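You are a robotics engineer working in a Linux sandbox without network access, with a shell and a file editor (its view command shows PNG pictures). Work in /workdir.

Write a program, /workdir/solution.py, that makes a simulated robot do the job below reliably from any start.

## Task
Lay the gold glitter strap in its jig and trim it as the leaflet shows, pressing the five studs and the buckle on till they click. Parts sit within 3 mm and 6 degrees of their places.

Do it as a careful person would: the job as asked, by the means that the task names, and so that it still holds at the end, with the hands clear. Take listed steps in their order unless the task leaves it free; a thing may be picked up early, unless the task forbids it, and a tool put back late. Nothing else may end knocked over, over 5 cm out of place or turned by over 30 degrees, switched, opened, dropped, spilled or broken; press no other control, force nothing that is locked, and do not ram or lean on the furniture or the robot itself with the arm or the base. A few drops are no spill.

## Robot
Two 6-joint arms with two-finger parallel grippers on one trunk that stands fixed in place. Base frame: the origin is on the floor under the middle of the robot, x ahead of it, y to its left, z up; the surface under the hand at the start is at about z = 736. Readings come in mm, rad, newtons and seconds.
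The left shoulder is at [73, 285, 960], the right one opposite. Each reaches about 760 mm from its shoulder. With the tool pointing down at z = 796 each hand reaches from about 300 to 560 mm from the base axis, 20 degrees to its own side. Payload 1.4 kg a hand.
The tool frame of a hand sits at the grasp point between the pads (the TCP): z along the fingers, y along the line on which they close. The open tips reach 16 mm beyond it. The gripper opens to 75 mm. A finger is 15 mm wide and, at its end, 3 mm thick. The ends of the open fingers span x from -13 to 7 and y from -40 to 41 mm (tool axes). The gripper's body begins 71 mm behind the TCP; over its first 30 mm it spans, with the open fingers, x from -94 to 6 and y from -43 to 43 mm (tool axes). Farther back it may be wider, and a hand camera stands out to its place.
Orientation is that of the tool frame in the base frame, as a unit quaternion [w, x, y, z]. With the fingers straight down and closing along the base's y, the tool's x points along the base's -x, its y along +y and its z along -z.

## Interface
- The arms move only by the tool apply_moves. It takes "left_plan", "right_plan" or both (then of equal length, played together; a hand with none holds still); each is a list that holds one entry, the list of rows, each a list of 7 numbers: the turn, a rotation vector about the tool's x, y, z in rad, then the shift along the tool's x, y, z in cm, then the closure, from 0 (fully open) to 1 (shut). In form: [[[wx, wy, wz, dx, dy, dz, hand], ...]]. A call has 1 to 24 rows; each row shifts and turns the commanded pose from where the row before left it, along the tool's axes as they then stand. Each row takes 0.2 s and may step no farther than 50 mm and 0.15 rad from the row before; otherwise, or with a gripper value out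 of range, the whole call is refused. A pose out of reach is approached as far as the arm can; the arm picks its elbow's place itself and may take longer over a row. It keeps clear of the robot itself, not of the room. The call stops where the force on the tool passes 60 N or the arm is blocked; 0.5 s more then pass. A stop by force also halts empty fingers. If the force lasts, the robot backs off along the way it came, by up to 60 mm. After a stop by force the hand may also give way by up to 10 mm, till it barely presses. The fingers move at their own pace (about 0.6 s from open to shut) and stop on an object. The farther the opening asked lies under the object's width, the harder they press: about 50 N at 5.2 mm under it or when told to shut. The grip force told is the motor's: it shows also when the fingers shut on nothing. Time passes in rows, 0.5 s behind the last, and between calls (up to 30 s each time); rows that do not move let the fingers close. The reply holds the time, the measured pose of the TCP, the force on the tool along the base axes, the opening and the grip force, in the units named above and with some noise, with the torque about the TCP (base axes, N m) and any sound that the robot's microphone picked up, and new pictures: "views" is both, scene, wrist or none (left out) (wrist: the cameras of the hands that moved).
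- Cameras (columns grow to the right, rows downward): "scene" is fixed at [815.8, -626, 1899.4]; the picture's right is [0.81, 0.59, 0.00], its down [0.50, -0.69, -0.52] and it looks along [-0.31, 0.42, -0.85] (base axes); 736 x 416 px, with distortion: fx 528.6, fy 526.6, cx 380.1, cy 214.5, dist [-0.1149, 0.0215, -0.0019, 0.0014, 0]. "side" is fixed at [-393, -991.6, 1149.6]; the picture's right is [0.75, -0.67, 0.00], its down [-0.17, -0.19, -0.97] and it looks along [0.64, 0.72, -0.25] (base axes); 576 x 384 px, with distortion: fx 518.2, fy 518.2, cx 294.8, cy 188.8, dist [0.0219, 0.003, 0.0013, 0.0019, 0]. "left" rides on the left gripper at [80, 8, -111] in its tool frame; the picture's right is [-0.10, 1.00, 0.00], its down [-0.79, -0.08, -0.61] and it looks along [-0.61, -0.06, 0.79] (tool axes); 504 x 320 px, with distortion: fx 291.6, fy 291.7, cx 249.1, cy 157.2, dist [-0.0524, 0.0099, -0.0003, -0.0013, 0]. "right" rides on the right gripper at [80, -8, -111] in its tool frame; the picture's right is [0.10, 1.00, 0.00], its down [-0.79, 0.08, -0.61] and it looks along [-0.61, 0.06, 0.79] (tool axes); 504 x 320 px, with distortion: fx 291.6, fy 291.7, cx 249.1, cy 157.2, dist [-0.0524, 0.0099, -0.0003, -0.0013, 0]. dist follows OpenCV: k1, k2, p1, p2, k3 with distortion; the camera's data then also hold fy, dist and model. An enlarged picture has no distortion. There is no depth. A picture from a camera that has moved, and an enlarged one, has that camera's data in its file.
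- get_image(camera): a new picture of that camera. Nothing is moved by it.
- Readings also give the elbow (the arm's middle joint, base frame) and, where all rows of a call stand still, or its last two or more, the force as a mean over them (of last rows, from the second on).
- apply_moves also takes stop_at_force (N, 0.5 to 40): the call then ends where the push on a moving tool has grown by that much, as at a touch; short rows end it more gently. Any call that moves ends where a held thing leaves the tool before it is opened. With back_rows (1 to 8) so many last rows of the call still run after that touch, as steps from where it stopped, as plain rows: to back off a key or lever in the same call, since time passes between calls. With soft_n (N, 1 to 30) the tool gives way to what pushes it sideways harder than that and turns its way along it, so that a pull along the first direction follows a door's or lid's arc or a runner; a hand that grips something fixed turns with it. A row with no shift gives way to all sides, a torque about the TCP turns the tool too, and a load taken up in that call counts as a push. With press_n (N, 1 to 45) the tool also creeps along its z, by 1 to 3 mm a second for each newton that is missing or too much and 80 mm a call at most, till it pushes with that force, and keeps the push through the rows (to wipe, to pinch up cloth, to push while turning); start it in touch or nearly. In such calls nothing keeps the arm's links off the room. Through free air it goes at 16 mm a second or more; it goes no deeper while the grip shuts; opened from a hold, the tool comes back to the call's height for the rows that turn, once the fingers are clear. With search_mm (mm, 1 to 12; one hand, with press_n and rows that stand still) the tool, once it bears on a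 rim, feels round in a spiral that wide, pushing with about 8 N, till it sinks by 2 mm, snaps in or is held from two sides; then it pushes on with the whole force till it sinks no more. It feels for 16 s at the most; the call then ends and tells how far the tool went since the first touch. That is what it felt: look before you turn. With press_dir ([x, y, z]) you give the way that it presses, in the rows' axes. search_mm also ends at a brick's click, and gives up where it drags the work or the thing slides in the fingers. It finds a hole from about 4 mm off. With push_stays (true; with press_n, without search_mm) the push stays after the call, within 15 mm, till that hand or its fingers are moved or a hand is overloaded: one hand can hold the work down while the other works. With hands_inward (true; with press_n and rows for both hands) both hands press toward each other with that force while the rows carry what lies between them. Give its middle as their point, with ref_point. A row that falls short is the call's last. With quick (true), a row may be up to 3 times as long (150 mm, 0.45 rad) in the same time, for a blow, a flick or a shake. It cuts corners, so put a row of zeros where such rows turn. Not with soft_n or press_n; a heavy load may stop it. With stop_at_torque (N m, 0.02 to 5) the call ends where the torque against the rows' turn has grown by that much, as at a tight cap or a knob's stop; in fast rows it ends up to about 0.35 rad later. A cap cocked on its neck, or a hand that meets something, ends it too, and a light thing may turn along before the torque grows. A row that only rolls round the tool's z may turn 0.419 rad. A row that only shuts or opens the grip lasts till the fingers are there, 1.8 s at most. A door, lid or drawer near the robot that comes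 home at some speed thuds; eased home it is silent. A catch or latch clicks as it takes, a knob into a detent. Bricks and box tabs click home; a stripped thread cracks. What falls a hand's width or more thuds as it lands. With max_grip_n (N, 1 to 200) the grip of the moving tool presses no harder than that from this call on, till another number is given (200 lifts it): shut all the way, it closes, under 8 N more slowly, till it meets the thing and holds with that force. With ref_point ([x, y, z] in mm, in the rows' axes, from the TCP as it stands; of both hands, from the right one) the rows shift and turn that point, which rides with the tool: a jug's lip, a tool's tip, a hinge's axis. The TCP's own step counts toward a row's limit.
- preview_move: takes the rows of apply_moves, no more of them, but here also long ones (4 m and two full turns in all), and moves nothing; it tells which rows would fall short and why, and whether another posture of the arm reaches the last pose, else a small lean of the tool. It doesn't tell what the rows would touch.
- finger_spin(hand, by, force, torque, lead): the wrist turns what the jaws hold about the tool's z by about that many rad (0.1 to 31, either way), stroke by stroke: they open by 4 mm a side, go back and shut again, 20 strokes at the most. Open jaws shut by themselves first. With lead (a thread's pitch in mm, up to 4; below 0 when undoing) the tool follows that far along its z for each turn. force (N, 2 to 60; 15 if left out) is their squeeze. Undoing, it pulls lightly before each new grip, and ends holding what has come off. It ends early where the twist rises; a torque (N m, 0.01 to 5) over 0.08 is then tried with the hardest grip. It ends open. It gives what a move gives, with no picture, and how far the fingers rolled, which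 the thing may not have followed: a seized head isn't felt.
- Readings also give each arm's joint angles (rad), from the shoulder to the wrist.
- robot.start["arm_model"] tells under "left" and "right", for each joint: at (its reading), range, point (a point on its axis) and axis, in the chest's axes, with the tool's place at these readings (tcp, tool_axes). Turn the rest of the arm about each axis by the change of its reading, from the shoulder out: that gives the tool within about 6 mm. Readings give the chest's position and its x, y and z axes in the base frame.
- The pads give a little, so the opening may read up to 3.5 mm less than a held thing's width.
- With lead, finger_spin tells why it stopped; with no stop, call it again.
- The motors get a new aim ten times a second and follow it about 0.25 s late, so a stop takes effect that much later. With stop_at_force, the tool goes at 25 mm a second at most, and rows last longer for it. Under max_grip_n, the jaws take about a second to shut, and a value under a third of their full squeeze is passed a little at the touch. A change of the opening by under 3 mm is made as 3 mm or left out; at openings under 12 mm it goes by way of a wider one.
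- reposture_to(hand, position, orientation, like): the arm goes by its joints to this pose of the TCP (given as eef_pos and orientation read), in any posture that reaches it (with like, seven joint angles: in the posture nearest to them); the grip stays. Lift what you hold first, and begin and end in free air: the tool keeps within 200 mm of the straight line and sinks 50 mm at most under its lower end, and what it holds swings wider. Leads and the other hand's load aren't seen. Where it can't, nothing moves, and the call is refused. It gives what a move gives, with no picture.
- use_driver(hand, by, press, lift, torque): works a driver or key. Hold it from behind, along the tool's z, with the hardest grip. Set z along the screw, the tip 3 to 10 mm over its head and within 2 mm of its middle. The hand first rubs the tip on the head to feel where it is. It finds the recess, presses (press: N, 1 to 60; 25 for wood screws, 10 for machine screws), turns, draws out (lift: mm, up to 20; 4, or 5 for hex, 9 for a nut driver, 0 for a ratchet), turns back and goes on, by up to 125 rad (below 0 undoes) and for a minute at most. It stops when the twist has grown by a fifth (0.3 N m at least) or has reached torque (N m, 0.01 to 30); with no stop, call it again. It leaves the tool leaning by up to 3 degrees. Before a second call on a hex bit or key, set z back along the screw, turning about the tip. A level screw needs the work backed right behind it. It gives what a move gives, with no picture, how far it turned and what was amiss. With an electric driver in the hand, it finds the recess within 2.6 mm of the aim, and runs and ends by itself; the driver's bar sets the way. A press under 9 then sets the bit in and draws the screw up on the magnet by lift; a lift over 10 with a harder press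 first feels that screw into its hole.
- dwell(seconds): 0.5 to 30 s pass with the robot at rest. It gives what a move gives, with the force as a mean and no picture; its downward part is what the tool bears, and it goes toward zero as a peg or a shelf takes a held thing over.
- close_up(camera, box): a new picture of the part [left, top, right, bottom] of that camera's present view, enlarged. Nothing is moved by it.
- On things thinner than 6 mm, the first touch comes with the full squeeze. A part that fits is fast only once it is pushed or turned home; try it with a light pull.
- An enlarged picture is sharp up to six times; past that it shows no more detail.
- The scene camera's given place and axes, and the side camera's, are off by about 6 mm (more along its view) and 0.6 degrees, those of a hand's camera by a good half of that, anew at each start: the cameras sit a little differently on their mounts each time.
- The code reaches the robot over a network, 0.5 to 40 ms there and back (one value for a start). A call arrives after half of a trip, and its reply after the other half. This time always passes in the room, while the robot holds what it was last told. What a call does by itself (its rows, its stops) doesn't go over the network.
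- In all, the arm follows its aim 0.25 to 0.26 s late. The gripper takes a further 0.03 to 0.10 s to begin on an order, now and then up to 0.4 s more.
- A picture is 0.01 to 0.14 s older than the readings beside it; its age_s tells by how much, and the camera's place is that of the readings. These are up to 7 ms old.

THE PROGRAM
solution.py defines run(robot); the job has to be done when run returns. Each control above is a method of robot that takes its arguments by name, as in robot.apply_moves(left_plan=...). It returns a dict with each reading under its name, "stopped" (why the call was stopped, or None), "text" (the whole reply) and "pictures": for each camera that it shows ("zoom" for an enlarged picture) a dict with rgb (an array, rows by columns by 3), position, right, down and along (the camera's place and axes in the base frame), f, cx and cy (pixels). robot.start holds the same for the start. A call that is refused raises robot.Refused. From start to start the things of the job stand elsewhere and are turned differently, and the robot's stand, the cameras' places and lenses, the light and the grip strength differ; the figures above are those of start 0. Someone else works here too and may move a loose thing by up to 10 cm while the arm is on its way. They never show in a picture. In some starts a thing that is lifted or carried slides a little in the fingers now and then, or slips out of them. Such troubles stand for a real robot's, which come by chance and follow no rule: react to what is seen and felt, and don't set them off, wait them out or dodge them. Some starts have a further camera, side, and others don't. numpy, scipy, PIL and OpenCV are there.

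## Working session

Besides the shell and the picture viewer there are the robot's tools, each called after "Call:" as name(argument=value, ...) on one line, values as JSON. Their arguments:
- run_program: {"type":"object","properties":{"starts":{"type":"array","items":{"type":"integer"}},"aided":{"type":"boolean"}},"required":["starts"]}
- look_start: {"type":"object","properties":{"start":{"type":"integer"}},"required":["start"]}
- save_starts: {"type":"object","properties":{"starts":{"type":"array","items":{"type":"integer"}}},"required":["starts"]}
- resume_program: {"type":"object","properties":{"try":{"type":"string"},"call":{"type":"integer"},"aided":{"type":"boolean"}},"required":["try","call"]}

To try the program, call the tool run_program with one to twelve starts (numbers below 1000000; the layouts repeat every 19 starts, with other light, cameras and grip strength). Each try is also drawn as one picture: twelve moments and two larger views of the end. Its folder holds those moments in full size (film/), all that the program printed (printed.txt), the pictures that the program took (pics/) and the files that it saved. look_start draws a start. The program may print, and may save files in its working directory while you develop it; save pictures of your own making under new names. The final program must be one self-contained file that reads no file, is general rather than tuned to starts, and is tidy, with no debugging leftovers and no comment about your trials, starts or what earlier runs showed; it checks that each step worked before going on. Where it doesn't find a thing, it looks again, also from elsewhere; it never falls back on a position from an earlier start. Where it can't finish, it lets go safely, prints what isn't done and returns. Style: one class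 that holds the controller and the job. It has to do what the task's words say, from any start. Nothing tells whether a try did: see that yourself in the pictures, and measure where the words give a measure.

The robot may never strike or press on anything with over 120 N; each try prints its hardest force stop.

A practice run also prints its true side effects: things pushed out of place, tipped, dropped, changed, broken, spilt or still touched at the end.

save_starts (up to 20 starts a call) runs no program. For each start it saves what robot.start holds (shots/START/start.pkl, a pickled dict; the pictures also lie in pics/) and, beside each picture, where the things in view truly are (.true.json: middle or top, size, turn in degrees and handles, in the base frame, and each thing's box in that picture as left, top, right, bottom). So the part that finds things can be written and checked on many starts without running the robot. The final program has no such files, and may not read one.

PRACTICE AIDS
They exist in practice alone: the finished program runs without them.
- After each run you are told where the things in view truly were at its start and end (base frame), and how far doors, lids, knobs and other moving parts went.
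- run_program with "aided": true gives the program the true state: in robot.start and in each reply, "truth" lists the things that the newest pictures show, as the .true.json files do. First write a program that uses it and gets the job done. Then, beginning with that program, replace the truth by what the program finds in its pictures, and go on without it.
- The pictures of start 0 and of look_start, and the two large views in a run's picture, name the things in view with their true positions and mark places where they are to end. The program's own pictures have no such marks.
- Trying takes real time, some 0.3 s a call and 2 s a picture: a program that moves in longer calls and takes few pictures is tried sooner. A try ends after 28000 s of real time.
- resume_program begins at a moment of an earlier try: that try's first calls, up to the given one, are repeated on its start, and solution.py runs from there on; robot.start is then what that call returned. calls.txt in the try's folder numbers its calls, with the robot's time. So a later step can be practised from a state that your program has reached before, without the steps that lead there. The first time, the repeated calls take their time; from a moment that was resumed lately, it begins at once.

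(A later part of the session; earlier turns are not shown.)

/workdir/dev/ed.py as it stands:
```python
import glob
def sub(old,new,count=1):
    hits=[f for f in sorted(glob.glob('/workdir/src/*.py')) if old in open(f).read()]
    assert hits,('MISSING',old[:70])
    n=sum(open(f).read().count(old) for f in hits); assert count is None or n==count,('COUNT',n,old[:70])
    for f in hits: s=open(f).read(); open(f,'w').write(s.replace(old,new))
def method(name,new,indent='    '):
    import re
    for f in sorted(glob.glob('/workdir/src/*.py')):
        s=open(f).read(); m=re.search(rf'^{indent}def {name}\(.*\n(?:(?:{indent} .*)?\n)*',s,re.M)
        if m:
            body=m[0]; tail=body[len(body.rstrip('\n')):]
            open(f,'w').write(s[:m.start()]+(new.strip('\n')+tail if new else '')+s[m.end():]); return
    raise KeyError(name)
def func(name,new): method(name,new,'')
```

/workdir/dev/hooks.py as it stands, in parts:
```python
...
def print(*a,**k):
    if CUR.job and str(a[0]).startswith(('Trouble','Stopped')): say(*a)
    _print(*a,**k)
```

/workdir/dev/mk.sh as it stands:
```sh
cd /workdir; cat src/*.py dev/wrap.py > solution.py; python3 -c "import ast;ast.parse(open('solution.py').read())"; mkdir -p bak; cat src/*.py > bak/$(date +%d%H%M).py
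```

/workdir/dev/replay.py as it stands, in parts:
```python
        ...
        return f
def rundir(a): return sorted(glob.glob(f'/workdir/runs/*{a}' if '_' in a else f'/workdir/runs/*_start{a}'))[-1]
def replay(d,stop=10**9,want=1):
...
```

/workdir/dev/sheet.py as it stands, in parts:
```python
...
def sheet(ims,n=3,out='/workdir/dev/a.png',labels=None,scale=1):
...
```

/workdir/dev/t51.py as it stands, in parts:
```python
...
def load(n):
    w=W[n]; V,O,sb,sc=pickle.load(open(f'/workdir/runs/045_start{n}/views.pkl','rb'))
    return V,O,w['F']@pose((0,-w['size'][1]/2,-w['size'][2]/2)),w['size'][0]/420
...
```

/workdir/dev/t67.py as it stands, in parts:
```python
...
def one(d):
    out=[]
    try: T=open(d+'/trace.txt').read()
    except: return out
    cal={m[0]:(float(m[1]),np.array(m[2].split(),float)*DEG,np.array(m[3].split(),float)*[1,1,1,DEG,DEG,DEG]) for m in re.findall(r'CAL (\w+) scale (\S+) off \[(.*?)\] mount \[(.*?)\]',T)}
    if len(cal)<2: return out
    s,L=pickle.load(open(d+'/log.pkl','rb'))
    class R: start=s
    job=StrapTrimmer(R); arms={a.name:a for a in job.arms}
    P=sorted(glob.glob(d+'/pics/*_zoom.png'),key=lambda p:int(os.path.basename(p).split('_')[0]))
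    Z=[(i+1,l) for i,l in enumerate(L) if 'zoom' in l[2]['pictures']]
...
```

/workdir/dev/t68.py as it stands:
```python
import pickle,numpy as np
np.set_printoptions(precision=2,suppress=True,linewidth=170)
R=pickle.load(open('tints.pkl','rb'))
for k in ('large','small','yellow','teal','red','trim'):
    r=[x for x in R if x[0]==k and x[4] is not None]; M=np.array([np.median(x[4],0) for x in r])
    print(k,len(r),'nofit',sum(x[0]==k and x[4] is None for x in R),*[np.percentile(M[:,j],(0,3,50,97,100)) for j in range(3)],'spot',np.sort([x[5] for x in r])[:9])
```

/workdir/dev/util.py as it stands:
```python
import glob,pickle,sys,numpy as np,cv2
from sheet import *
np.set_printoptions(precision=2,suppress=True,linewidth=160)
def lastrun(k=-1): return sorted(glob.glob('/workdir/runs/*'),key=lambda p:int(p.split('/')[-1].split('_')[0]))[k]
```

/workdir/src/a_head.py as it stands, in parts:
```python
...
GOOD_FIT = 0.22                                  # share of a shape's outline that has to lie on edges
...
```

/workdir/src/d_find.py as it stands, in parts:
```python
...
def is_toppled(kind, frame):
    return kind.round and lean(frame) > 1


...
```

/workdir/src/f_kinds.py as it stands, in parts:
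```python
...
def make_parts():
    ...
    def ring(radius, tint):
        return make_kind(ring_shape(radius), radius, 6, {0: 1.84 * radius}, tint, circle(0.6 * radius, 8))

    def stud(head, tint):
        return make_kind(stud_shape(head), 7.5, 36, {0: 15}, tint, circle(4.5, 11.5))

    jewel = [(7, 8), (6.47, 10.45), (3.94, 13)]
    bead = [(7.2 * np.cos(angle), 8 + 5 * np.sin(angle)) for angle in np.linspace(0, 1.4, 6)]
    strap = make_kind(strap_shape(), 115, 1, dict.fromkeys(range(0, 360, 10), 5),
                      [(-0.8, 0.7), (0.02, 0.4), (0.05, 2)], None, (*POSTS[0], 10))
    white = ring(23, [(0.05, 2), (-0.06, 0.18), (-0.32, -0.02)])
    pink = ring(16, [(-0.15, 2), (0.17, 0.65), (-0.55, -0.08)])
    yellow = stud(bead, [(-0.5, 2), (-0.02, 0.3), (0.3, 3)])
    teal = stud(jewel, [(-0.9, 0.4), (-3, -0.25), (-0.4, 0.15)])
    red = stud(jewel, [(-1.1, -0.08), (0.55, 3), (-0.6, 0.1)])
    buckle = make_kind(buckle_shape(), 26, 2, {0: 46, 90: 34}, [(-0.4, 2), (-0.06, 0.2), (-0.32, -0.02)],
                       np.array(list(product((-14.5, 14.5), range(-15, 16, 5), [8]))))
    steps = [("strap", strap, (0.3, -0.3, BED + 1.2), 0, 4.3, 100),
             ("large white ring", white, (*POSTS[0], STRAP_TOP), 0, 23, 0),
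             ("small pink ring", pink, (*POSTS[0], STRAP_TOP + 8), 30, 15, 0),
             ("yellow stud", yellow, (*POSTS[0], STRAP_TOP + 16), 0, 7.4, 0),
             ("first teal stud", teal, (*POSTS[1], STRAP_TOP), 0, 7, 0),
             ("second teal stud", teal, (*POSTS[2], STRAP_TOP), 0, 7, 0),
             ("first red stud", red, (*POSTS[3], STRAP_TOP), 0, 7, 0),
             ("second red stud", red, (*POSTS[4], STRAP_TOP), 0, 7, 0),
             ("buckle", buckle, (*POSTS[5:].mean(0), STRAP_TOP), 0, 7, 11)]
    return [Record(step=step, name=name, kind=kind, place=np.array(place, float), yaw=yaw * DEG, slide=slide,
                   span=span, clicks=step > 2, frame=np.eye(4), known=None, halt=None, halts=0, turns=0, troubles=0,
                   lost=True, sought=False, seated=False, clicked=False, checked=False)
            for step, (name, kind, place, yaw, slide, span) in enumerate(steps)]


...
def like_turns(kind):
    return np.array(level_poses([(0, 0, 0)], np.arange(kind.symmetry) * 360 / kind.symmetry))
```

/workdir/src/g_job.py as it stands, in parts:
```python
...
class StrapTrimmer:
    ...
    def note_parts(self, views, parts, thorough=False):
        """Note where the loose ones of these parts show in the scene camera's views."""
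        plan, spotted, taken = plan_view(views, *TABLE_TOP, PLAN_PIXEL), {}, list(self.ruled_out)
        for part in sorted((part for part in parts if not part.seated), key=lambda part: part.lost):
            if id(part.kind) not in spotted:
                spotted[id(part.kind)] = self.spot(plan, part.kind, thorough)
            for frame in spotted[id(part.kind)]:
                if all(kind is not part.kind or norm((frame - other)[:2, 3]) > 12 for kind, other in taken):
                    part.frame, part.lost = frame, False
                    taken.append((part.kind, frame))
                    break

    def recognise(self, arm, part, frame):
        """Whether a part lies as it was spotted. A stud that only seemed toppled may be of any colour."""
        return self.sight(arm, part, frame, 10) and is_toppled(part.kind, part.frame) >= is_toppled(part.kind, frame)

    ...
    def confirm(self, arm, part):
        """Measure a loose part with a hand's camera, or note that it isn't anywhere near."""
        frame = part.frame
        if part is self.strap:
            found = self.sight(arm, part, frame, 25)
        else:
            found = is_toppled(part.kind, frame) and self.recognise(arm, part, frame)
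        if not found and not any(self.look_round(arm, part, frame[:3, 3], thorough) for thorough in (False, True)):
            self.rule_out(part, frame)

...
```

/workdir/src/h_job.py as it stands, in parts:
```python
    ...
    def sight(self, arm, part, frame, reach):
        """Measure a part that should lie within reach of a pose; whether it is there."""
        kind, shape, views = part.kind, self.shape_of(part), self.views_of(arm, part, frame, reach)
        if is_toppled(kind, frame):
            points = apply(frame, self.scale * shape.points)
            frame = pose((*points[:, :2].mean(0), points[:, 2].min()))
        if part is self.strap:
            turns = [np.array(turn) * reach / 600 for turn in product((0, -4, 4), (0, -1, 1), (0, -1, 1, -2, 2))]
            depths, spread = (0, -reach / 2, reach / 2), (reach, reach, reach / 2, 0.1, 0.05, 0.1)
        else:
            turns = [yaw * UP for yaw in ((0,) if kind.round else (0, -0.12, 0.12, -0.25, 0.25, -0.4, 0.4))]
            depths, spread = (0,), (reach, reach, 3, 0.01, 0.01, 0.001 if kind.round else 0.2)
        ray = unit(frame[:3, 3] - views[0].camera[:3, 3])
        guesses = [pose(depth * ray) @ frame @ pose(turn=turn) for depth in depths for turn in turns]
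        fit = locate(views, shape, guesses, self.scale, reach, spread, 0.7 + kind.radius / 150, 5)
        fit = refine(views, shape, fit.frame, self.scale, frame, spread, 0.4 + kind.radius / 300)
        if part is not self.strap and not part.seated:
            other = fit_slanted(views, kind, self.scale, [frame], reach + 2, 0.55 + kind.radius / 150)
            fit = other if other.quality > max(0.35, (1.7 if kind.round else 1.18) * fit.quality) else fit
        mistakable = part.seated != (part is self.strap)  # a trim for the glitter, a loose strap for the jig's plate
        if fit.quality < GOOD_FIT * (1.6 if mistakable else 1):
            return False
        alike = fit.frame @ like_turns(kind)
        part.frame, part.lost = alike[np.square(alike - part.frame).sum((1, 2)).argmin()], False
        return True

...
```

```bash
cd /workdir && cat src/c_vision.py
```

```text
# ---------------------------------------------------------------- fitting shapes to pictures

def tones_of(rgb):
    """The logarithms of the colours, with their hue stressed over their lightness."""
    tones = np.log(rgb.astype(np.float32) + 30)
    return 3 * tones - 2 * tones.mean(2, keepdims=True)


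def make_view(picture, camera):
    """An undistorted picture with the pose of its camera."""
    rgb = picture["rgb"]
    return Record(rgb=rgb, camera=camera, f=picture["f"], middle=np.array([picture["cx"], picture["cy"]]),
                  size=np.array(rgb.shape[1::-1]), tones=tones_of(rgb), cover=np.zeros(rgb.shape[:2], np.uint8))


def camera_of(picture):
    axes = np.array([picture["right"], picture["down"], picture["along"]]).T
    return pose(picture["position"], Rotation.from_matrix(axes).as_rotvec())


def project(view, points):
    seen = apply(inv(view.camera), points)
    return view.middle + view.f * seen[..., :2] / np.maximum(seen[..., 2:], 1)


def on_level(view, pixels, z):
    """Where the rays through these pixels meet the height z."""
    flat = (np.asarray(pixels, float) - view.middle) / view.f
    rays = np.concatenate([flat, np.ones_like(flat[..., :1])], -1) @ view.camera[:3, :3].T
    return view.camera[:3, 3] + rays * (z - view.camera[2, 3]) / np.minimum(rays[..., 2:], -1e-3)


def sample(image, pixels):
    pixels = np.clip(pixels, -9, 9999).astype(np.float32)
    return cv2.remap(image, pixels[..., 0], pixels[..., 1], cv2.INTER_LINEAR, None, cv2.BORDER_REPLICATE)


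def plan_view(views, low, high, pixel):
    """The table between two corners, put together from views of one place as if seen straight down."""
    eye = views[0].camera[:3, 3]
    xs, ys = np.arange(low[0], high[0], pixel), np.arange(high[1], low[1], -pixel)
    ground = np.dstack([*np.meshgrid(xs, ys), np.zeros((len(ys), len(xs)))])
    rgb, cover = np.zeros(ground.shape, np.uint8), np.ones(ground.shape[:2], np.uint8)
    for view in views:
        pixels = project(view, ground)
        shown = in_sight(view, pixels, 1)
        rgb[shown], cover[shown] = sample(view.rgb, pixels)[shown], 0
    plan = make_view(dict(rgb=rgb, f=eye[2] / pixel, cx=(eye[0] - xs[0]) / pixel, cy=(ys[0] - eye[1]) / pixel),
                     pose(eye, (np.pi, 0, 0)))
    plan.cover = cover
    return plan


def in_sight(view, pixels, border=3):
    """Whether pixels lie in the picture and aren't covered by the fingers or what they hold."""
    nearest = np.clip(pixels, border, view.size - 1 - border)
    index = nearest.round().astype(int)
    return (nearest == pixels).all(-1) & (view.cover[index[..., 1], index[..., 0]] == 0)


def cover(view, clouds, margin):
    """Mark what these convex point clouds hide in a view, and a margin round it."""
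    for cloud in clouds:
        rim = cv2.convexHull(np.clip(project(view, cloud), -3e4, 3e4).astype(np.int32))
        width = 2 * margin * view.f / norm(cloud - view.camera[:3, 3], axis=1).mean()
        cv2.fillConvexPoly(view.cover, rim, 1)
        cv2.polylines(view.cover, [rim], True, 1, int(width) + 1)


def outline(view, shape, frame, scale, most=500):
    """The edge points of a shape that show in a view, with their pixels and normals."""
    eye = apply(inv(frame), view.camera[:3, 3]) / scale
    facing = np.einsum("nkj,nj->nk", shape.faces, eye - shape.points) > 0
    index = np.flatnonzero((facing[:, 0] != facing[:, 1]) | (shape.drawn & facing[:, 0]))
    whole = shape.length[index].sum()
    index = index[in_sight(view, project(view, apply(frame, scale * shape.points[index])))]
    share = shape.length[index].sum() / whole
    index = index[::len(index) // most + 1]
    if len(index):
        index = index[~hidden(shape.solids, shape.points[index], eye)]
    points = scale * shape.points[index]
    pixels = project(view, apply(frame, points))
    along = unit(project(view, apply(frame, points + 0.01 * shape.along[index])) - pixels)
    weight = np.sqrt(shape.length[index])
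    sector = (np.angle(along @ (1, 1j)) * 12 / np.pi).round().astype(int) % 12
    crowd = ndimage.convolve1d(np.bincount(sector, weight, 12), (0.5, 1, 0.5), mode="wrap")
    weight = weight / (0.3 + crowd[sector] / (crowd.mean() + 1e-9))  # long edges mustn't outvote the rest
    return Record(points=points, pixels=pixels, along=along, across=along[:, ::-1] * (1, -1),
                  weight=weight, share=share)


def edge_field(view, shrink):
    """The direction of the edge at each pixel of the shrunk picture, as a doubled angle."""
    tones = cv2.GaussianBlur(view.tones, (0, 0), max(1.0, 0.7 * shrink))
    grid = np.dstack(np.meshgrid(*[np.arange(0, side, shrink) for side in view.size]))
    down, right = np.gradient(sample(tones, grid), axis=(0, 1))
    slope = right + 1j * down
    field = (slope ** 2).sum(2) / ((np.abs(slope) ** 2).sum(2) + 0.05 ** 2)
    return (field * in_sight(view, grid, 0)).astype(np.complex64)


def search(view, shape, guesses, scale, reach, grain):
    """Slide each guessed pose across the view, by up to reach; the poses, best first."""
    distance = norm(guesses[0][:3, 3] - view.camera[:3, 3])
    per_mm = view.f / max(apply(inv(view.camera), guesses[0][:3, 3])[2], 0.6 * distance)
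    shrink = max(1.0, grain * per_mm)
    span = int(np.ceil(reach * per_mm / shrink))
    windows = np.lib.stride_tricks.sliding_window_view(
        np.pad(edge_field(view, shrink), span + 1), (2 * span + 1,) * 2)
    found = []
    for guess in guesses:
        edge = outline(view, shape, guess, scale, 250)
        if len(edge.points) < 15:
            continue
        cells = (edge.pixels / shrink).round().astype(int) + 1
        wanted = np.conj(edge.across @ (1, 1j)) ** 2 * edge.weight / edge.weight.sum()
        scores = np.tensordot(wanted.astype(np.complex64), windows[cells[:, 1], cells[:, 0]], 1).real
        shift = (np.array(np.unravel_index(scores.argmax(), scores.shape))[::-1] - span) * shrink
        depth = np.median(apply(inv(view.camera) @ guess, edge.points)[:, 2])
        found.append((scores.max(), pose(view.camera[:3, :2] @ shift * depth / view.f) @ guess))
    return [frame for _, frame in sorted(found, key=lambda entry: -entry[0])]


def nearest_edges(view, edge, span):
    """For each outline point, the offset of the likeliest edge across it, and how clear that is."""
    steps = np.arange(-span - 2, span + 3)
    lines = edge.pixels[:, None] + steps[:, None] * edge.across[:, None]
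    strips = [sample(view.tones, lines + k * edge.along[:, None]) for k in range(-3, 4)]
    slope = norm(ndimage.gaussian_filter1d(np.mean(strips, 0), 1.0, axis=1, order=1), axis=2)
    askew = norm(ndimage.gaussian_filter1d(sum(strips[4:]) - sum(strips[:3]), 1.0, axis=1), axis=2) / 12
    before, here, after = slope[:, 1:-3], slope[:, 2:-2], slope[:, 3:-1]
    clear = here ** 2 / (here ** 2 + (3 * askew[:, 2:-2]) ** 2 + 0.03 ** 2) * (here >= before) * (here > after)
    best = (clear * np.sqrt(here) * np.exp(-(steps[2:-2] / span) ** 2)).argmax(1)
    before, here, after, clear = (a[np.arange(len(best)), best] for a in (before, here, after, clear))
    return best - span + np.clip(0.5 * (after - before) / (2 * here - before - after + 1e-9), -1, 1), clear


def refine(views, shape, frame, scale, prior, spread, grain):
    """Fit a pose to the edges in the views; it is held to the prior within spread (mm, rad)."""
    fit = Record(frame=frame, quality=0.0, share=0.0, doubt=np.diag(np.square(spread)))
    stiffness = np.diag(1 / np.square(spread))
    for width in grain * np.array([3, 3, 2, 2, 1.4, 1, 1, 0.7, 0.7]):
        normal, pull = stiffness.copy(), stiffness @ twist_between(frame, prior)
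        met = total = share = 0
        for view in views:
            edge = outline(view, shape, frame, scale)
            if len(edge.points) < 15:
                continue
            points = apply(frame, edge.points)
            depth = apply(inv(view.camera), points)[:, 2]
            span = max(2, round(width * view.f / np.median(depth)))
            offset, clear = nearest_edges(view, edge, span)
            sideways = ((edge.pixels - view.middle) * edge.across).sum(1)
            shift = np.c_[view.f * edge.across, -sideways] / depth[:, None] @ view.camera[:3, :3].T
            rows = np.c_[shift, np.cross(points - frame[:3, 3], shift)]
            weight = edge.weight * clear / (1 + (offset / (0.45 * span)) ** 2) ** 2
            normal += 0.3 * rows.T @ (rows * weight[:, None])
            pull += 0.3 * rows.T @ (weight * offset)
            met, total, share = met + weight.sum(), total + edge.weight.sum(), share + edge.share
        if not total:
            break
        frame = nudged(frame, np.linalg.solve(normal, pull))
        fit = Record(frame=frame, quality=met / total, share=share, doubt=inv(normal))
    return fit


def locate(views, shape, guesses, scale, reach, spread, grain, tries=3):
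    """The best fit of a shape near any of the guessed poses."""
    found = [frame for view in views for frame in search(view, shape, guesses, scale, reach, grain)[:tries]]
    fits = [refine(views, shape, frame, scale, frame, spread, grain) for frame in found + guesses[:1]]
    return max(fits, key=lambda fit: fit.quality)
```

```bash
cd /workdir/dev && python3 - <<'EOF'
from ed import *
sub("white = ring(23, [(0.05, 2), (-0.06, 0.18), (-0.32, -0.02)])","white = ring(23, [(-0.2, 2), (-0.06, 0.2), (-0.32, -0.02)])")
sub("pink = ring(16, [(-0.15, 2), (0.17, 0.65), (-0.55, -0.08)])","pink = ring(16, [(-0.55, 2), (0.17, 0.75), (-0.55, -0.08)])")
sub("yellow = stud(bead, [(-0.5, 2), (-0.02, 0.3), (0.3, 3)])","yellow = stud(bead, [(-0.7, 2), (-0.02, 0.42), (0.3, 3)])")
sub("red = stud(jewel, [(-1.1, -0.08), (0.55, 3), (-0.6, 0.1)])","red = stud(jewel, [(-1.2, -0.05), (0.47, 3), (-0.75, 0.12)])")
sub("[(-0.4, 2), (-0.06, 0.2), (-0.32, -0.02)],","[(-0.6, 2), (-0.06, 0.22), (-0.32, -0.02)],")
sub("lost=True, sought=False, seated=False,","lost=True, sought=False, measured=False, seated=False,")
sub("part.frame, part.lost = frame, False\n                    taken","part.frame, part.lost, part.measured = frame, False, False\n                    taken")
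sub("found = is_toppled(part.kind, frame) and self.recognise(arm, part, frame)","found = (part.measured or is_toppled(part.kind, frame)) and self.recognise(arm, part, frame)")
sub("""        mistakable = part.seated != (part is self.strap)  # a trim for the glitter, a loose strap for the jig's plate
        if fit.quality < GOOD_FIT * (1.6 if mistakable else 1):
            return False
        alike = fit.frame @ like_turns(kind)
        part.frame, part.lost = alike[np.square(alike - part.frame).sum((1, 2)).argmin()], False
""","""        if fit.quality < GOOD_FIT * (1 if part is self.strap and part.seated else 1.6):  # the jig hides the strap's rim
            return False
        alike = fit.frame @ like_turns(kind)
        part.frame = alike[np.square(alike - part.frame).sum((1, 2)).argmin()]
        part.lost, part.measured = False, True
""")
EOF
sh mk.sh; awk 'length>120' ../src/*.py; time python3 t67.py && python3 t68.py; ls *.py | tr '\n' ' '; cat jl.py
```

```text
large 106 nofit 5 [0.03 0.13 0.31 0.49 0.61] [0.01 0.06 0.1  0.14 0.15] [-0.18 -0.15 -0.1  -0.06 -0.05] spot [0.   0.   0.   0.   0.27 0.27 0.3  0.33 0.33]
small 123 nofit 6 [-0.26 -0.21  0.05  0.3   0.44] [0.35 0.4  0.48 0.57 0.59] [-0.36 -0.34 -0.28 -0.18 -0.16] spot [0.19 0.2  0.21 0.26 0.26 0.26 0.26 0.27 0.27]
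yellow 101 nofit 11 [-0.37 -0.33 -0.14  0.06  0.28] [0.15 0.17 0.23 0.33 0.33] [0.37 0.44 0.71 0.93 1.1 ] spot [0.   0.32 0.35 0.36 0.36 0.37 0.37 0.38 0.38]
teal 186 nofit 20 [-0.58 -0.51 -0.35 -0.11  0.09] [-1.04 -0.95 -0.75 -0.52 -0.39] [-0.22 -0.19 -0.09 -0.02  0.02] spot [0.   0.   0.   0.   0.   0.   0.21 0.21 0.22]
red 202 nofit 12 [-0.8  -0.72 -0.53 -0.31 -0.14] [0.55 0.68 1.01 1.19 1.29] [-0.56 -0.45 -0.24 -0.04  0.  ] spot [0.   0.   0.   0.19 0.2  0.23 0.23 0.23 0.23]
trim 105 nofit 9 [-0.43 -0.36 -0.03  0.36  0.4 ] [0.05 0.06 0.09 0.13 0.17] [-0.16 -0.15 -0.11 -0.06 -0.04] spot [0.26 0.26 0.27 0.27 0.28 0.29 0.29 0.3  0.3 ]
aims.py base1.py base2.py calls.py cam.py e1.py e10.py e11.py e12.py e13.py e14.py e15.py e16.py e2.py e3.py e4.py e5.py e6.py e7.py e8.py e9.py ed.py exp.py exp_old.py exp_toppled.py geo.py geo2.py geo3.py hooks.py jl.py kin.py leads.py leaf.py lib.py mosaic.py odd.py pic.py plans.py presses.py rel.py replay.py sheet.py smoke.py state.py sync.py t1.py t10.py t11.py t12.py t13.py t14.py t15.py t16.py t17.py t18.py t19.py t2.py t20.py t21.py t22.py t23.py t24.py t25.py t26.py t27.py t28.py t29.py t3.py t30.py t31.py t32.py t33.py t34.py t35.py t36.py t37.py t38.py t39.py t4.py t40.py t41.py t42.py t43.py t44.py t45.py t46.py t47.py t48.py t49.py t5.py t50.py t51.py t52.py t53.py t54.py t55.py t56.py t57.py t6.py t60.py t61.py t62.py t63.py t64.py t65.py t66.py t67.py t68.py t7.py t8.py t9.py track.py truth.py util.py worlds.py wrap.py from replay import *
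N={}; exec(''.join(open(f).read() for f in sorted(glob.glob('/workdir/src/*.py'))),N)
globals().update({k:v for k,v in N.items() if not k.startswith('__')})
J=pickle.load(open('jigs2.pkl','rb')); F=pickle.load(open('firsts.pkl','rb'))
def views(k): return [make_view({**p,'rgb':np.array(Image.open(p['file']).convert('RGB'))},pose(-739*UP)@camera_of(p)) for p in F[k]]
real	3m44.558s
user	7m23.399s
sys	0m1.355s
```

```bash
cd /workdir/dev && cat pic.py; python3 - <<'EOF'
import pickle,numpy as np
np.set_printoptions(precision=2,suppress=True,linewidth=170)
R=pickle.load(open('tints.pkl','rb'))
for x in R:
    if x[4] is not None and x[5]<0.18: print(x[:3],round(x[3],2),np.median(x[4],0))
EOF
```

```text
# python3 dev/pic.py RUN n.. : the pictures of these calls -> dev/a.png
from replay import *
d=rundir(sys.argv[1]); s,L=pickle.load(open(d+'/log.pkl','rb'))
P=sorted(glob.glob(d+'/pics/*_zoom.png'),key=lambda p:int(os.path.basename(p).split('_')[0]))
I=[i+1 for i,l in enumerate(L) if 'zoom' in l[2]['pictures']]; N=[int(n) for n in sys.argv[2:] if int(n) in I]
sheet([cv2.resize(np.array(Image.open(P[I.index(n)]).convert('RGB')),(504,320)) for n in N],3,labels=list(map(str,N)))
('teal', '/042_start39', 384) 0.53 [-0.41 -0.56 -0.16]
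('large', '/042_start45', 163) 0.43 [ 0.41  0.12 -0.12]
('red', '/042_start50', 496) 0.44 [-0.64  0.83 -0.22]
('large', '/043_start38', 198) 0.46 [ 0.26  0.08 -0.09]
('teal', '/043_start38', 394) 0.46 [-0.45 -0.75 -0.08]
('teal', '/044_start58', 331) 0.51 [-0.35 -0.42 -0.11]
('yellow', '/046_start69', 377) 0.52 [-0.11  0.23  0.7 ]
('teal', '/046_start69', 482) 0.34 [-0.43 -0.53 -0.13]
('large', '/046_start75', 168) 0.34 [ 0.26  0.07 -0.07]
('red', '/046_start76', 493) 0.52 [-0.6   0.9  -0.22]
('teal', '/048_start88', 438) 0.42 [-0.23 -0.46 -0.07]
('red', '/048_start88', 532) 0.47 [-0.56  0.72 -0.18]
('large', '/048_start94', 168) 0.36 [ 0.39  0.08 -0.14]
('teal', '/048_start95', 403) 0.48 [-0.34 -0.67 -0.16]
```

```bash
cd /workdir/dev && python3 - <<'EOF'
from replay import *
R=pickle.load(open('tints.pkl','rb')); ims=[];lab=[]
for x in R:
    if x[4] is not None and x[5]<0.18:
        d='/workdir/runs'+x[1]; s,L=pickle.load(open(d+'/log.pkl','rb'))
        P=sorted(glob.glob(d+'/pics/*_zoom.png'),key=lambda p:int(os.path.basename(p).split('_')[0]))
        I=[i+1 for i,l in enumerate(L) if 'zoom' in l[2]['pictures']]
        ims.append(cv2.resize(np.array(Image.open(P[I.index(x[2])]).convert('RGB')),(378,240))); lab.append(f'{x[0]} {x[1][-11:]}')
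        T=[l for l in open(d+'/trace.txt') if x[2]<=int(l.split()[0])<=x[2]+3]; print(x[:3],[t.strip()[:60] for t in T[:2]])
sheet(ims,4,labels=lab)
EOF
```

```text
('teal', '/042_start39', 384) ['385 see q 0.57 [ 3.6 -3.4 2.8 0.3 0.1 0. ] sd 0.30']
('large', '/042_start45', 163) ['164 see q 0.57 [ 0.1 -0.4 0.7 -0.2 -0.2 0. ] sd 0.30', '166 see q 0.56 [ 0.2 -0.9 0.2 -0.1 -0.1 0. ] sd 0.20']
('red', '/042_start50', 496) ['497 see q 0.65 [-0.2 -1.7 1.9 0.3 -0.1 -0. ] sd 0.40']
('large', '/043_start38', 198) ['199 see q 0.52 [ 0.6 -0.7 0.5 -0.1 -0.1 0. ] sd 0.30']
('teal', '/043_start38', 394) ['395 see q 0.50 [-3.1 1.3 4. -0.4 -0.7 0. ] sd 0.40']
('teal', '/044_start58', 331) ['332 see q 0.55 [ 0.9 -2.6 1.9 0.2 -0.2 0. ] sd 0.40']
('yellow', '/046_start69', 377) ['378 see q 0.61 [-1.3 0.9 4. -0.2 -0.2 0. ] sd 0.60']
('teal', '/046_start69', 482) ['483 see q 0.56 [-4.3 -1.2 5.2 -0.1 -0.7 0. ] sd 0.40']
('large', '/046_start75', 168) ['169 see q 0.50 [-0. -0. 0.7 -0.1 -0.2 -0.2] sd 0.30']
('red', '/046_start76', 493) ['494 see q 0.64 [ 0.8 -1.9 2.7 0.3 -0.1 0. ] sd 0.40']
('teal', '/048_start88', 438) ['439 see q 0.57 [-1.6 3.9 4.8 -0.3 -0.5 0. ] sd 0.40']
('red', '/048_start88', 532) ['533 see q 0.68 [-0.5 -1.9 2. 0.4 -0.1 -0. ] sd 0.40']
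('large', '/048_start94', 168) ['169 see q 0.50 [-0.3 0.2 0.1 -0.2 -0. 0.1] sd 0.30']
('teal', '/048_start95', 403) ['404 see q 0.53 [-2.7 -2.2 4.2 -0. -0.8 0. ] sd 0.40']
```

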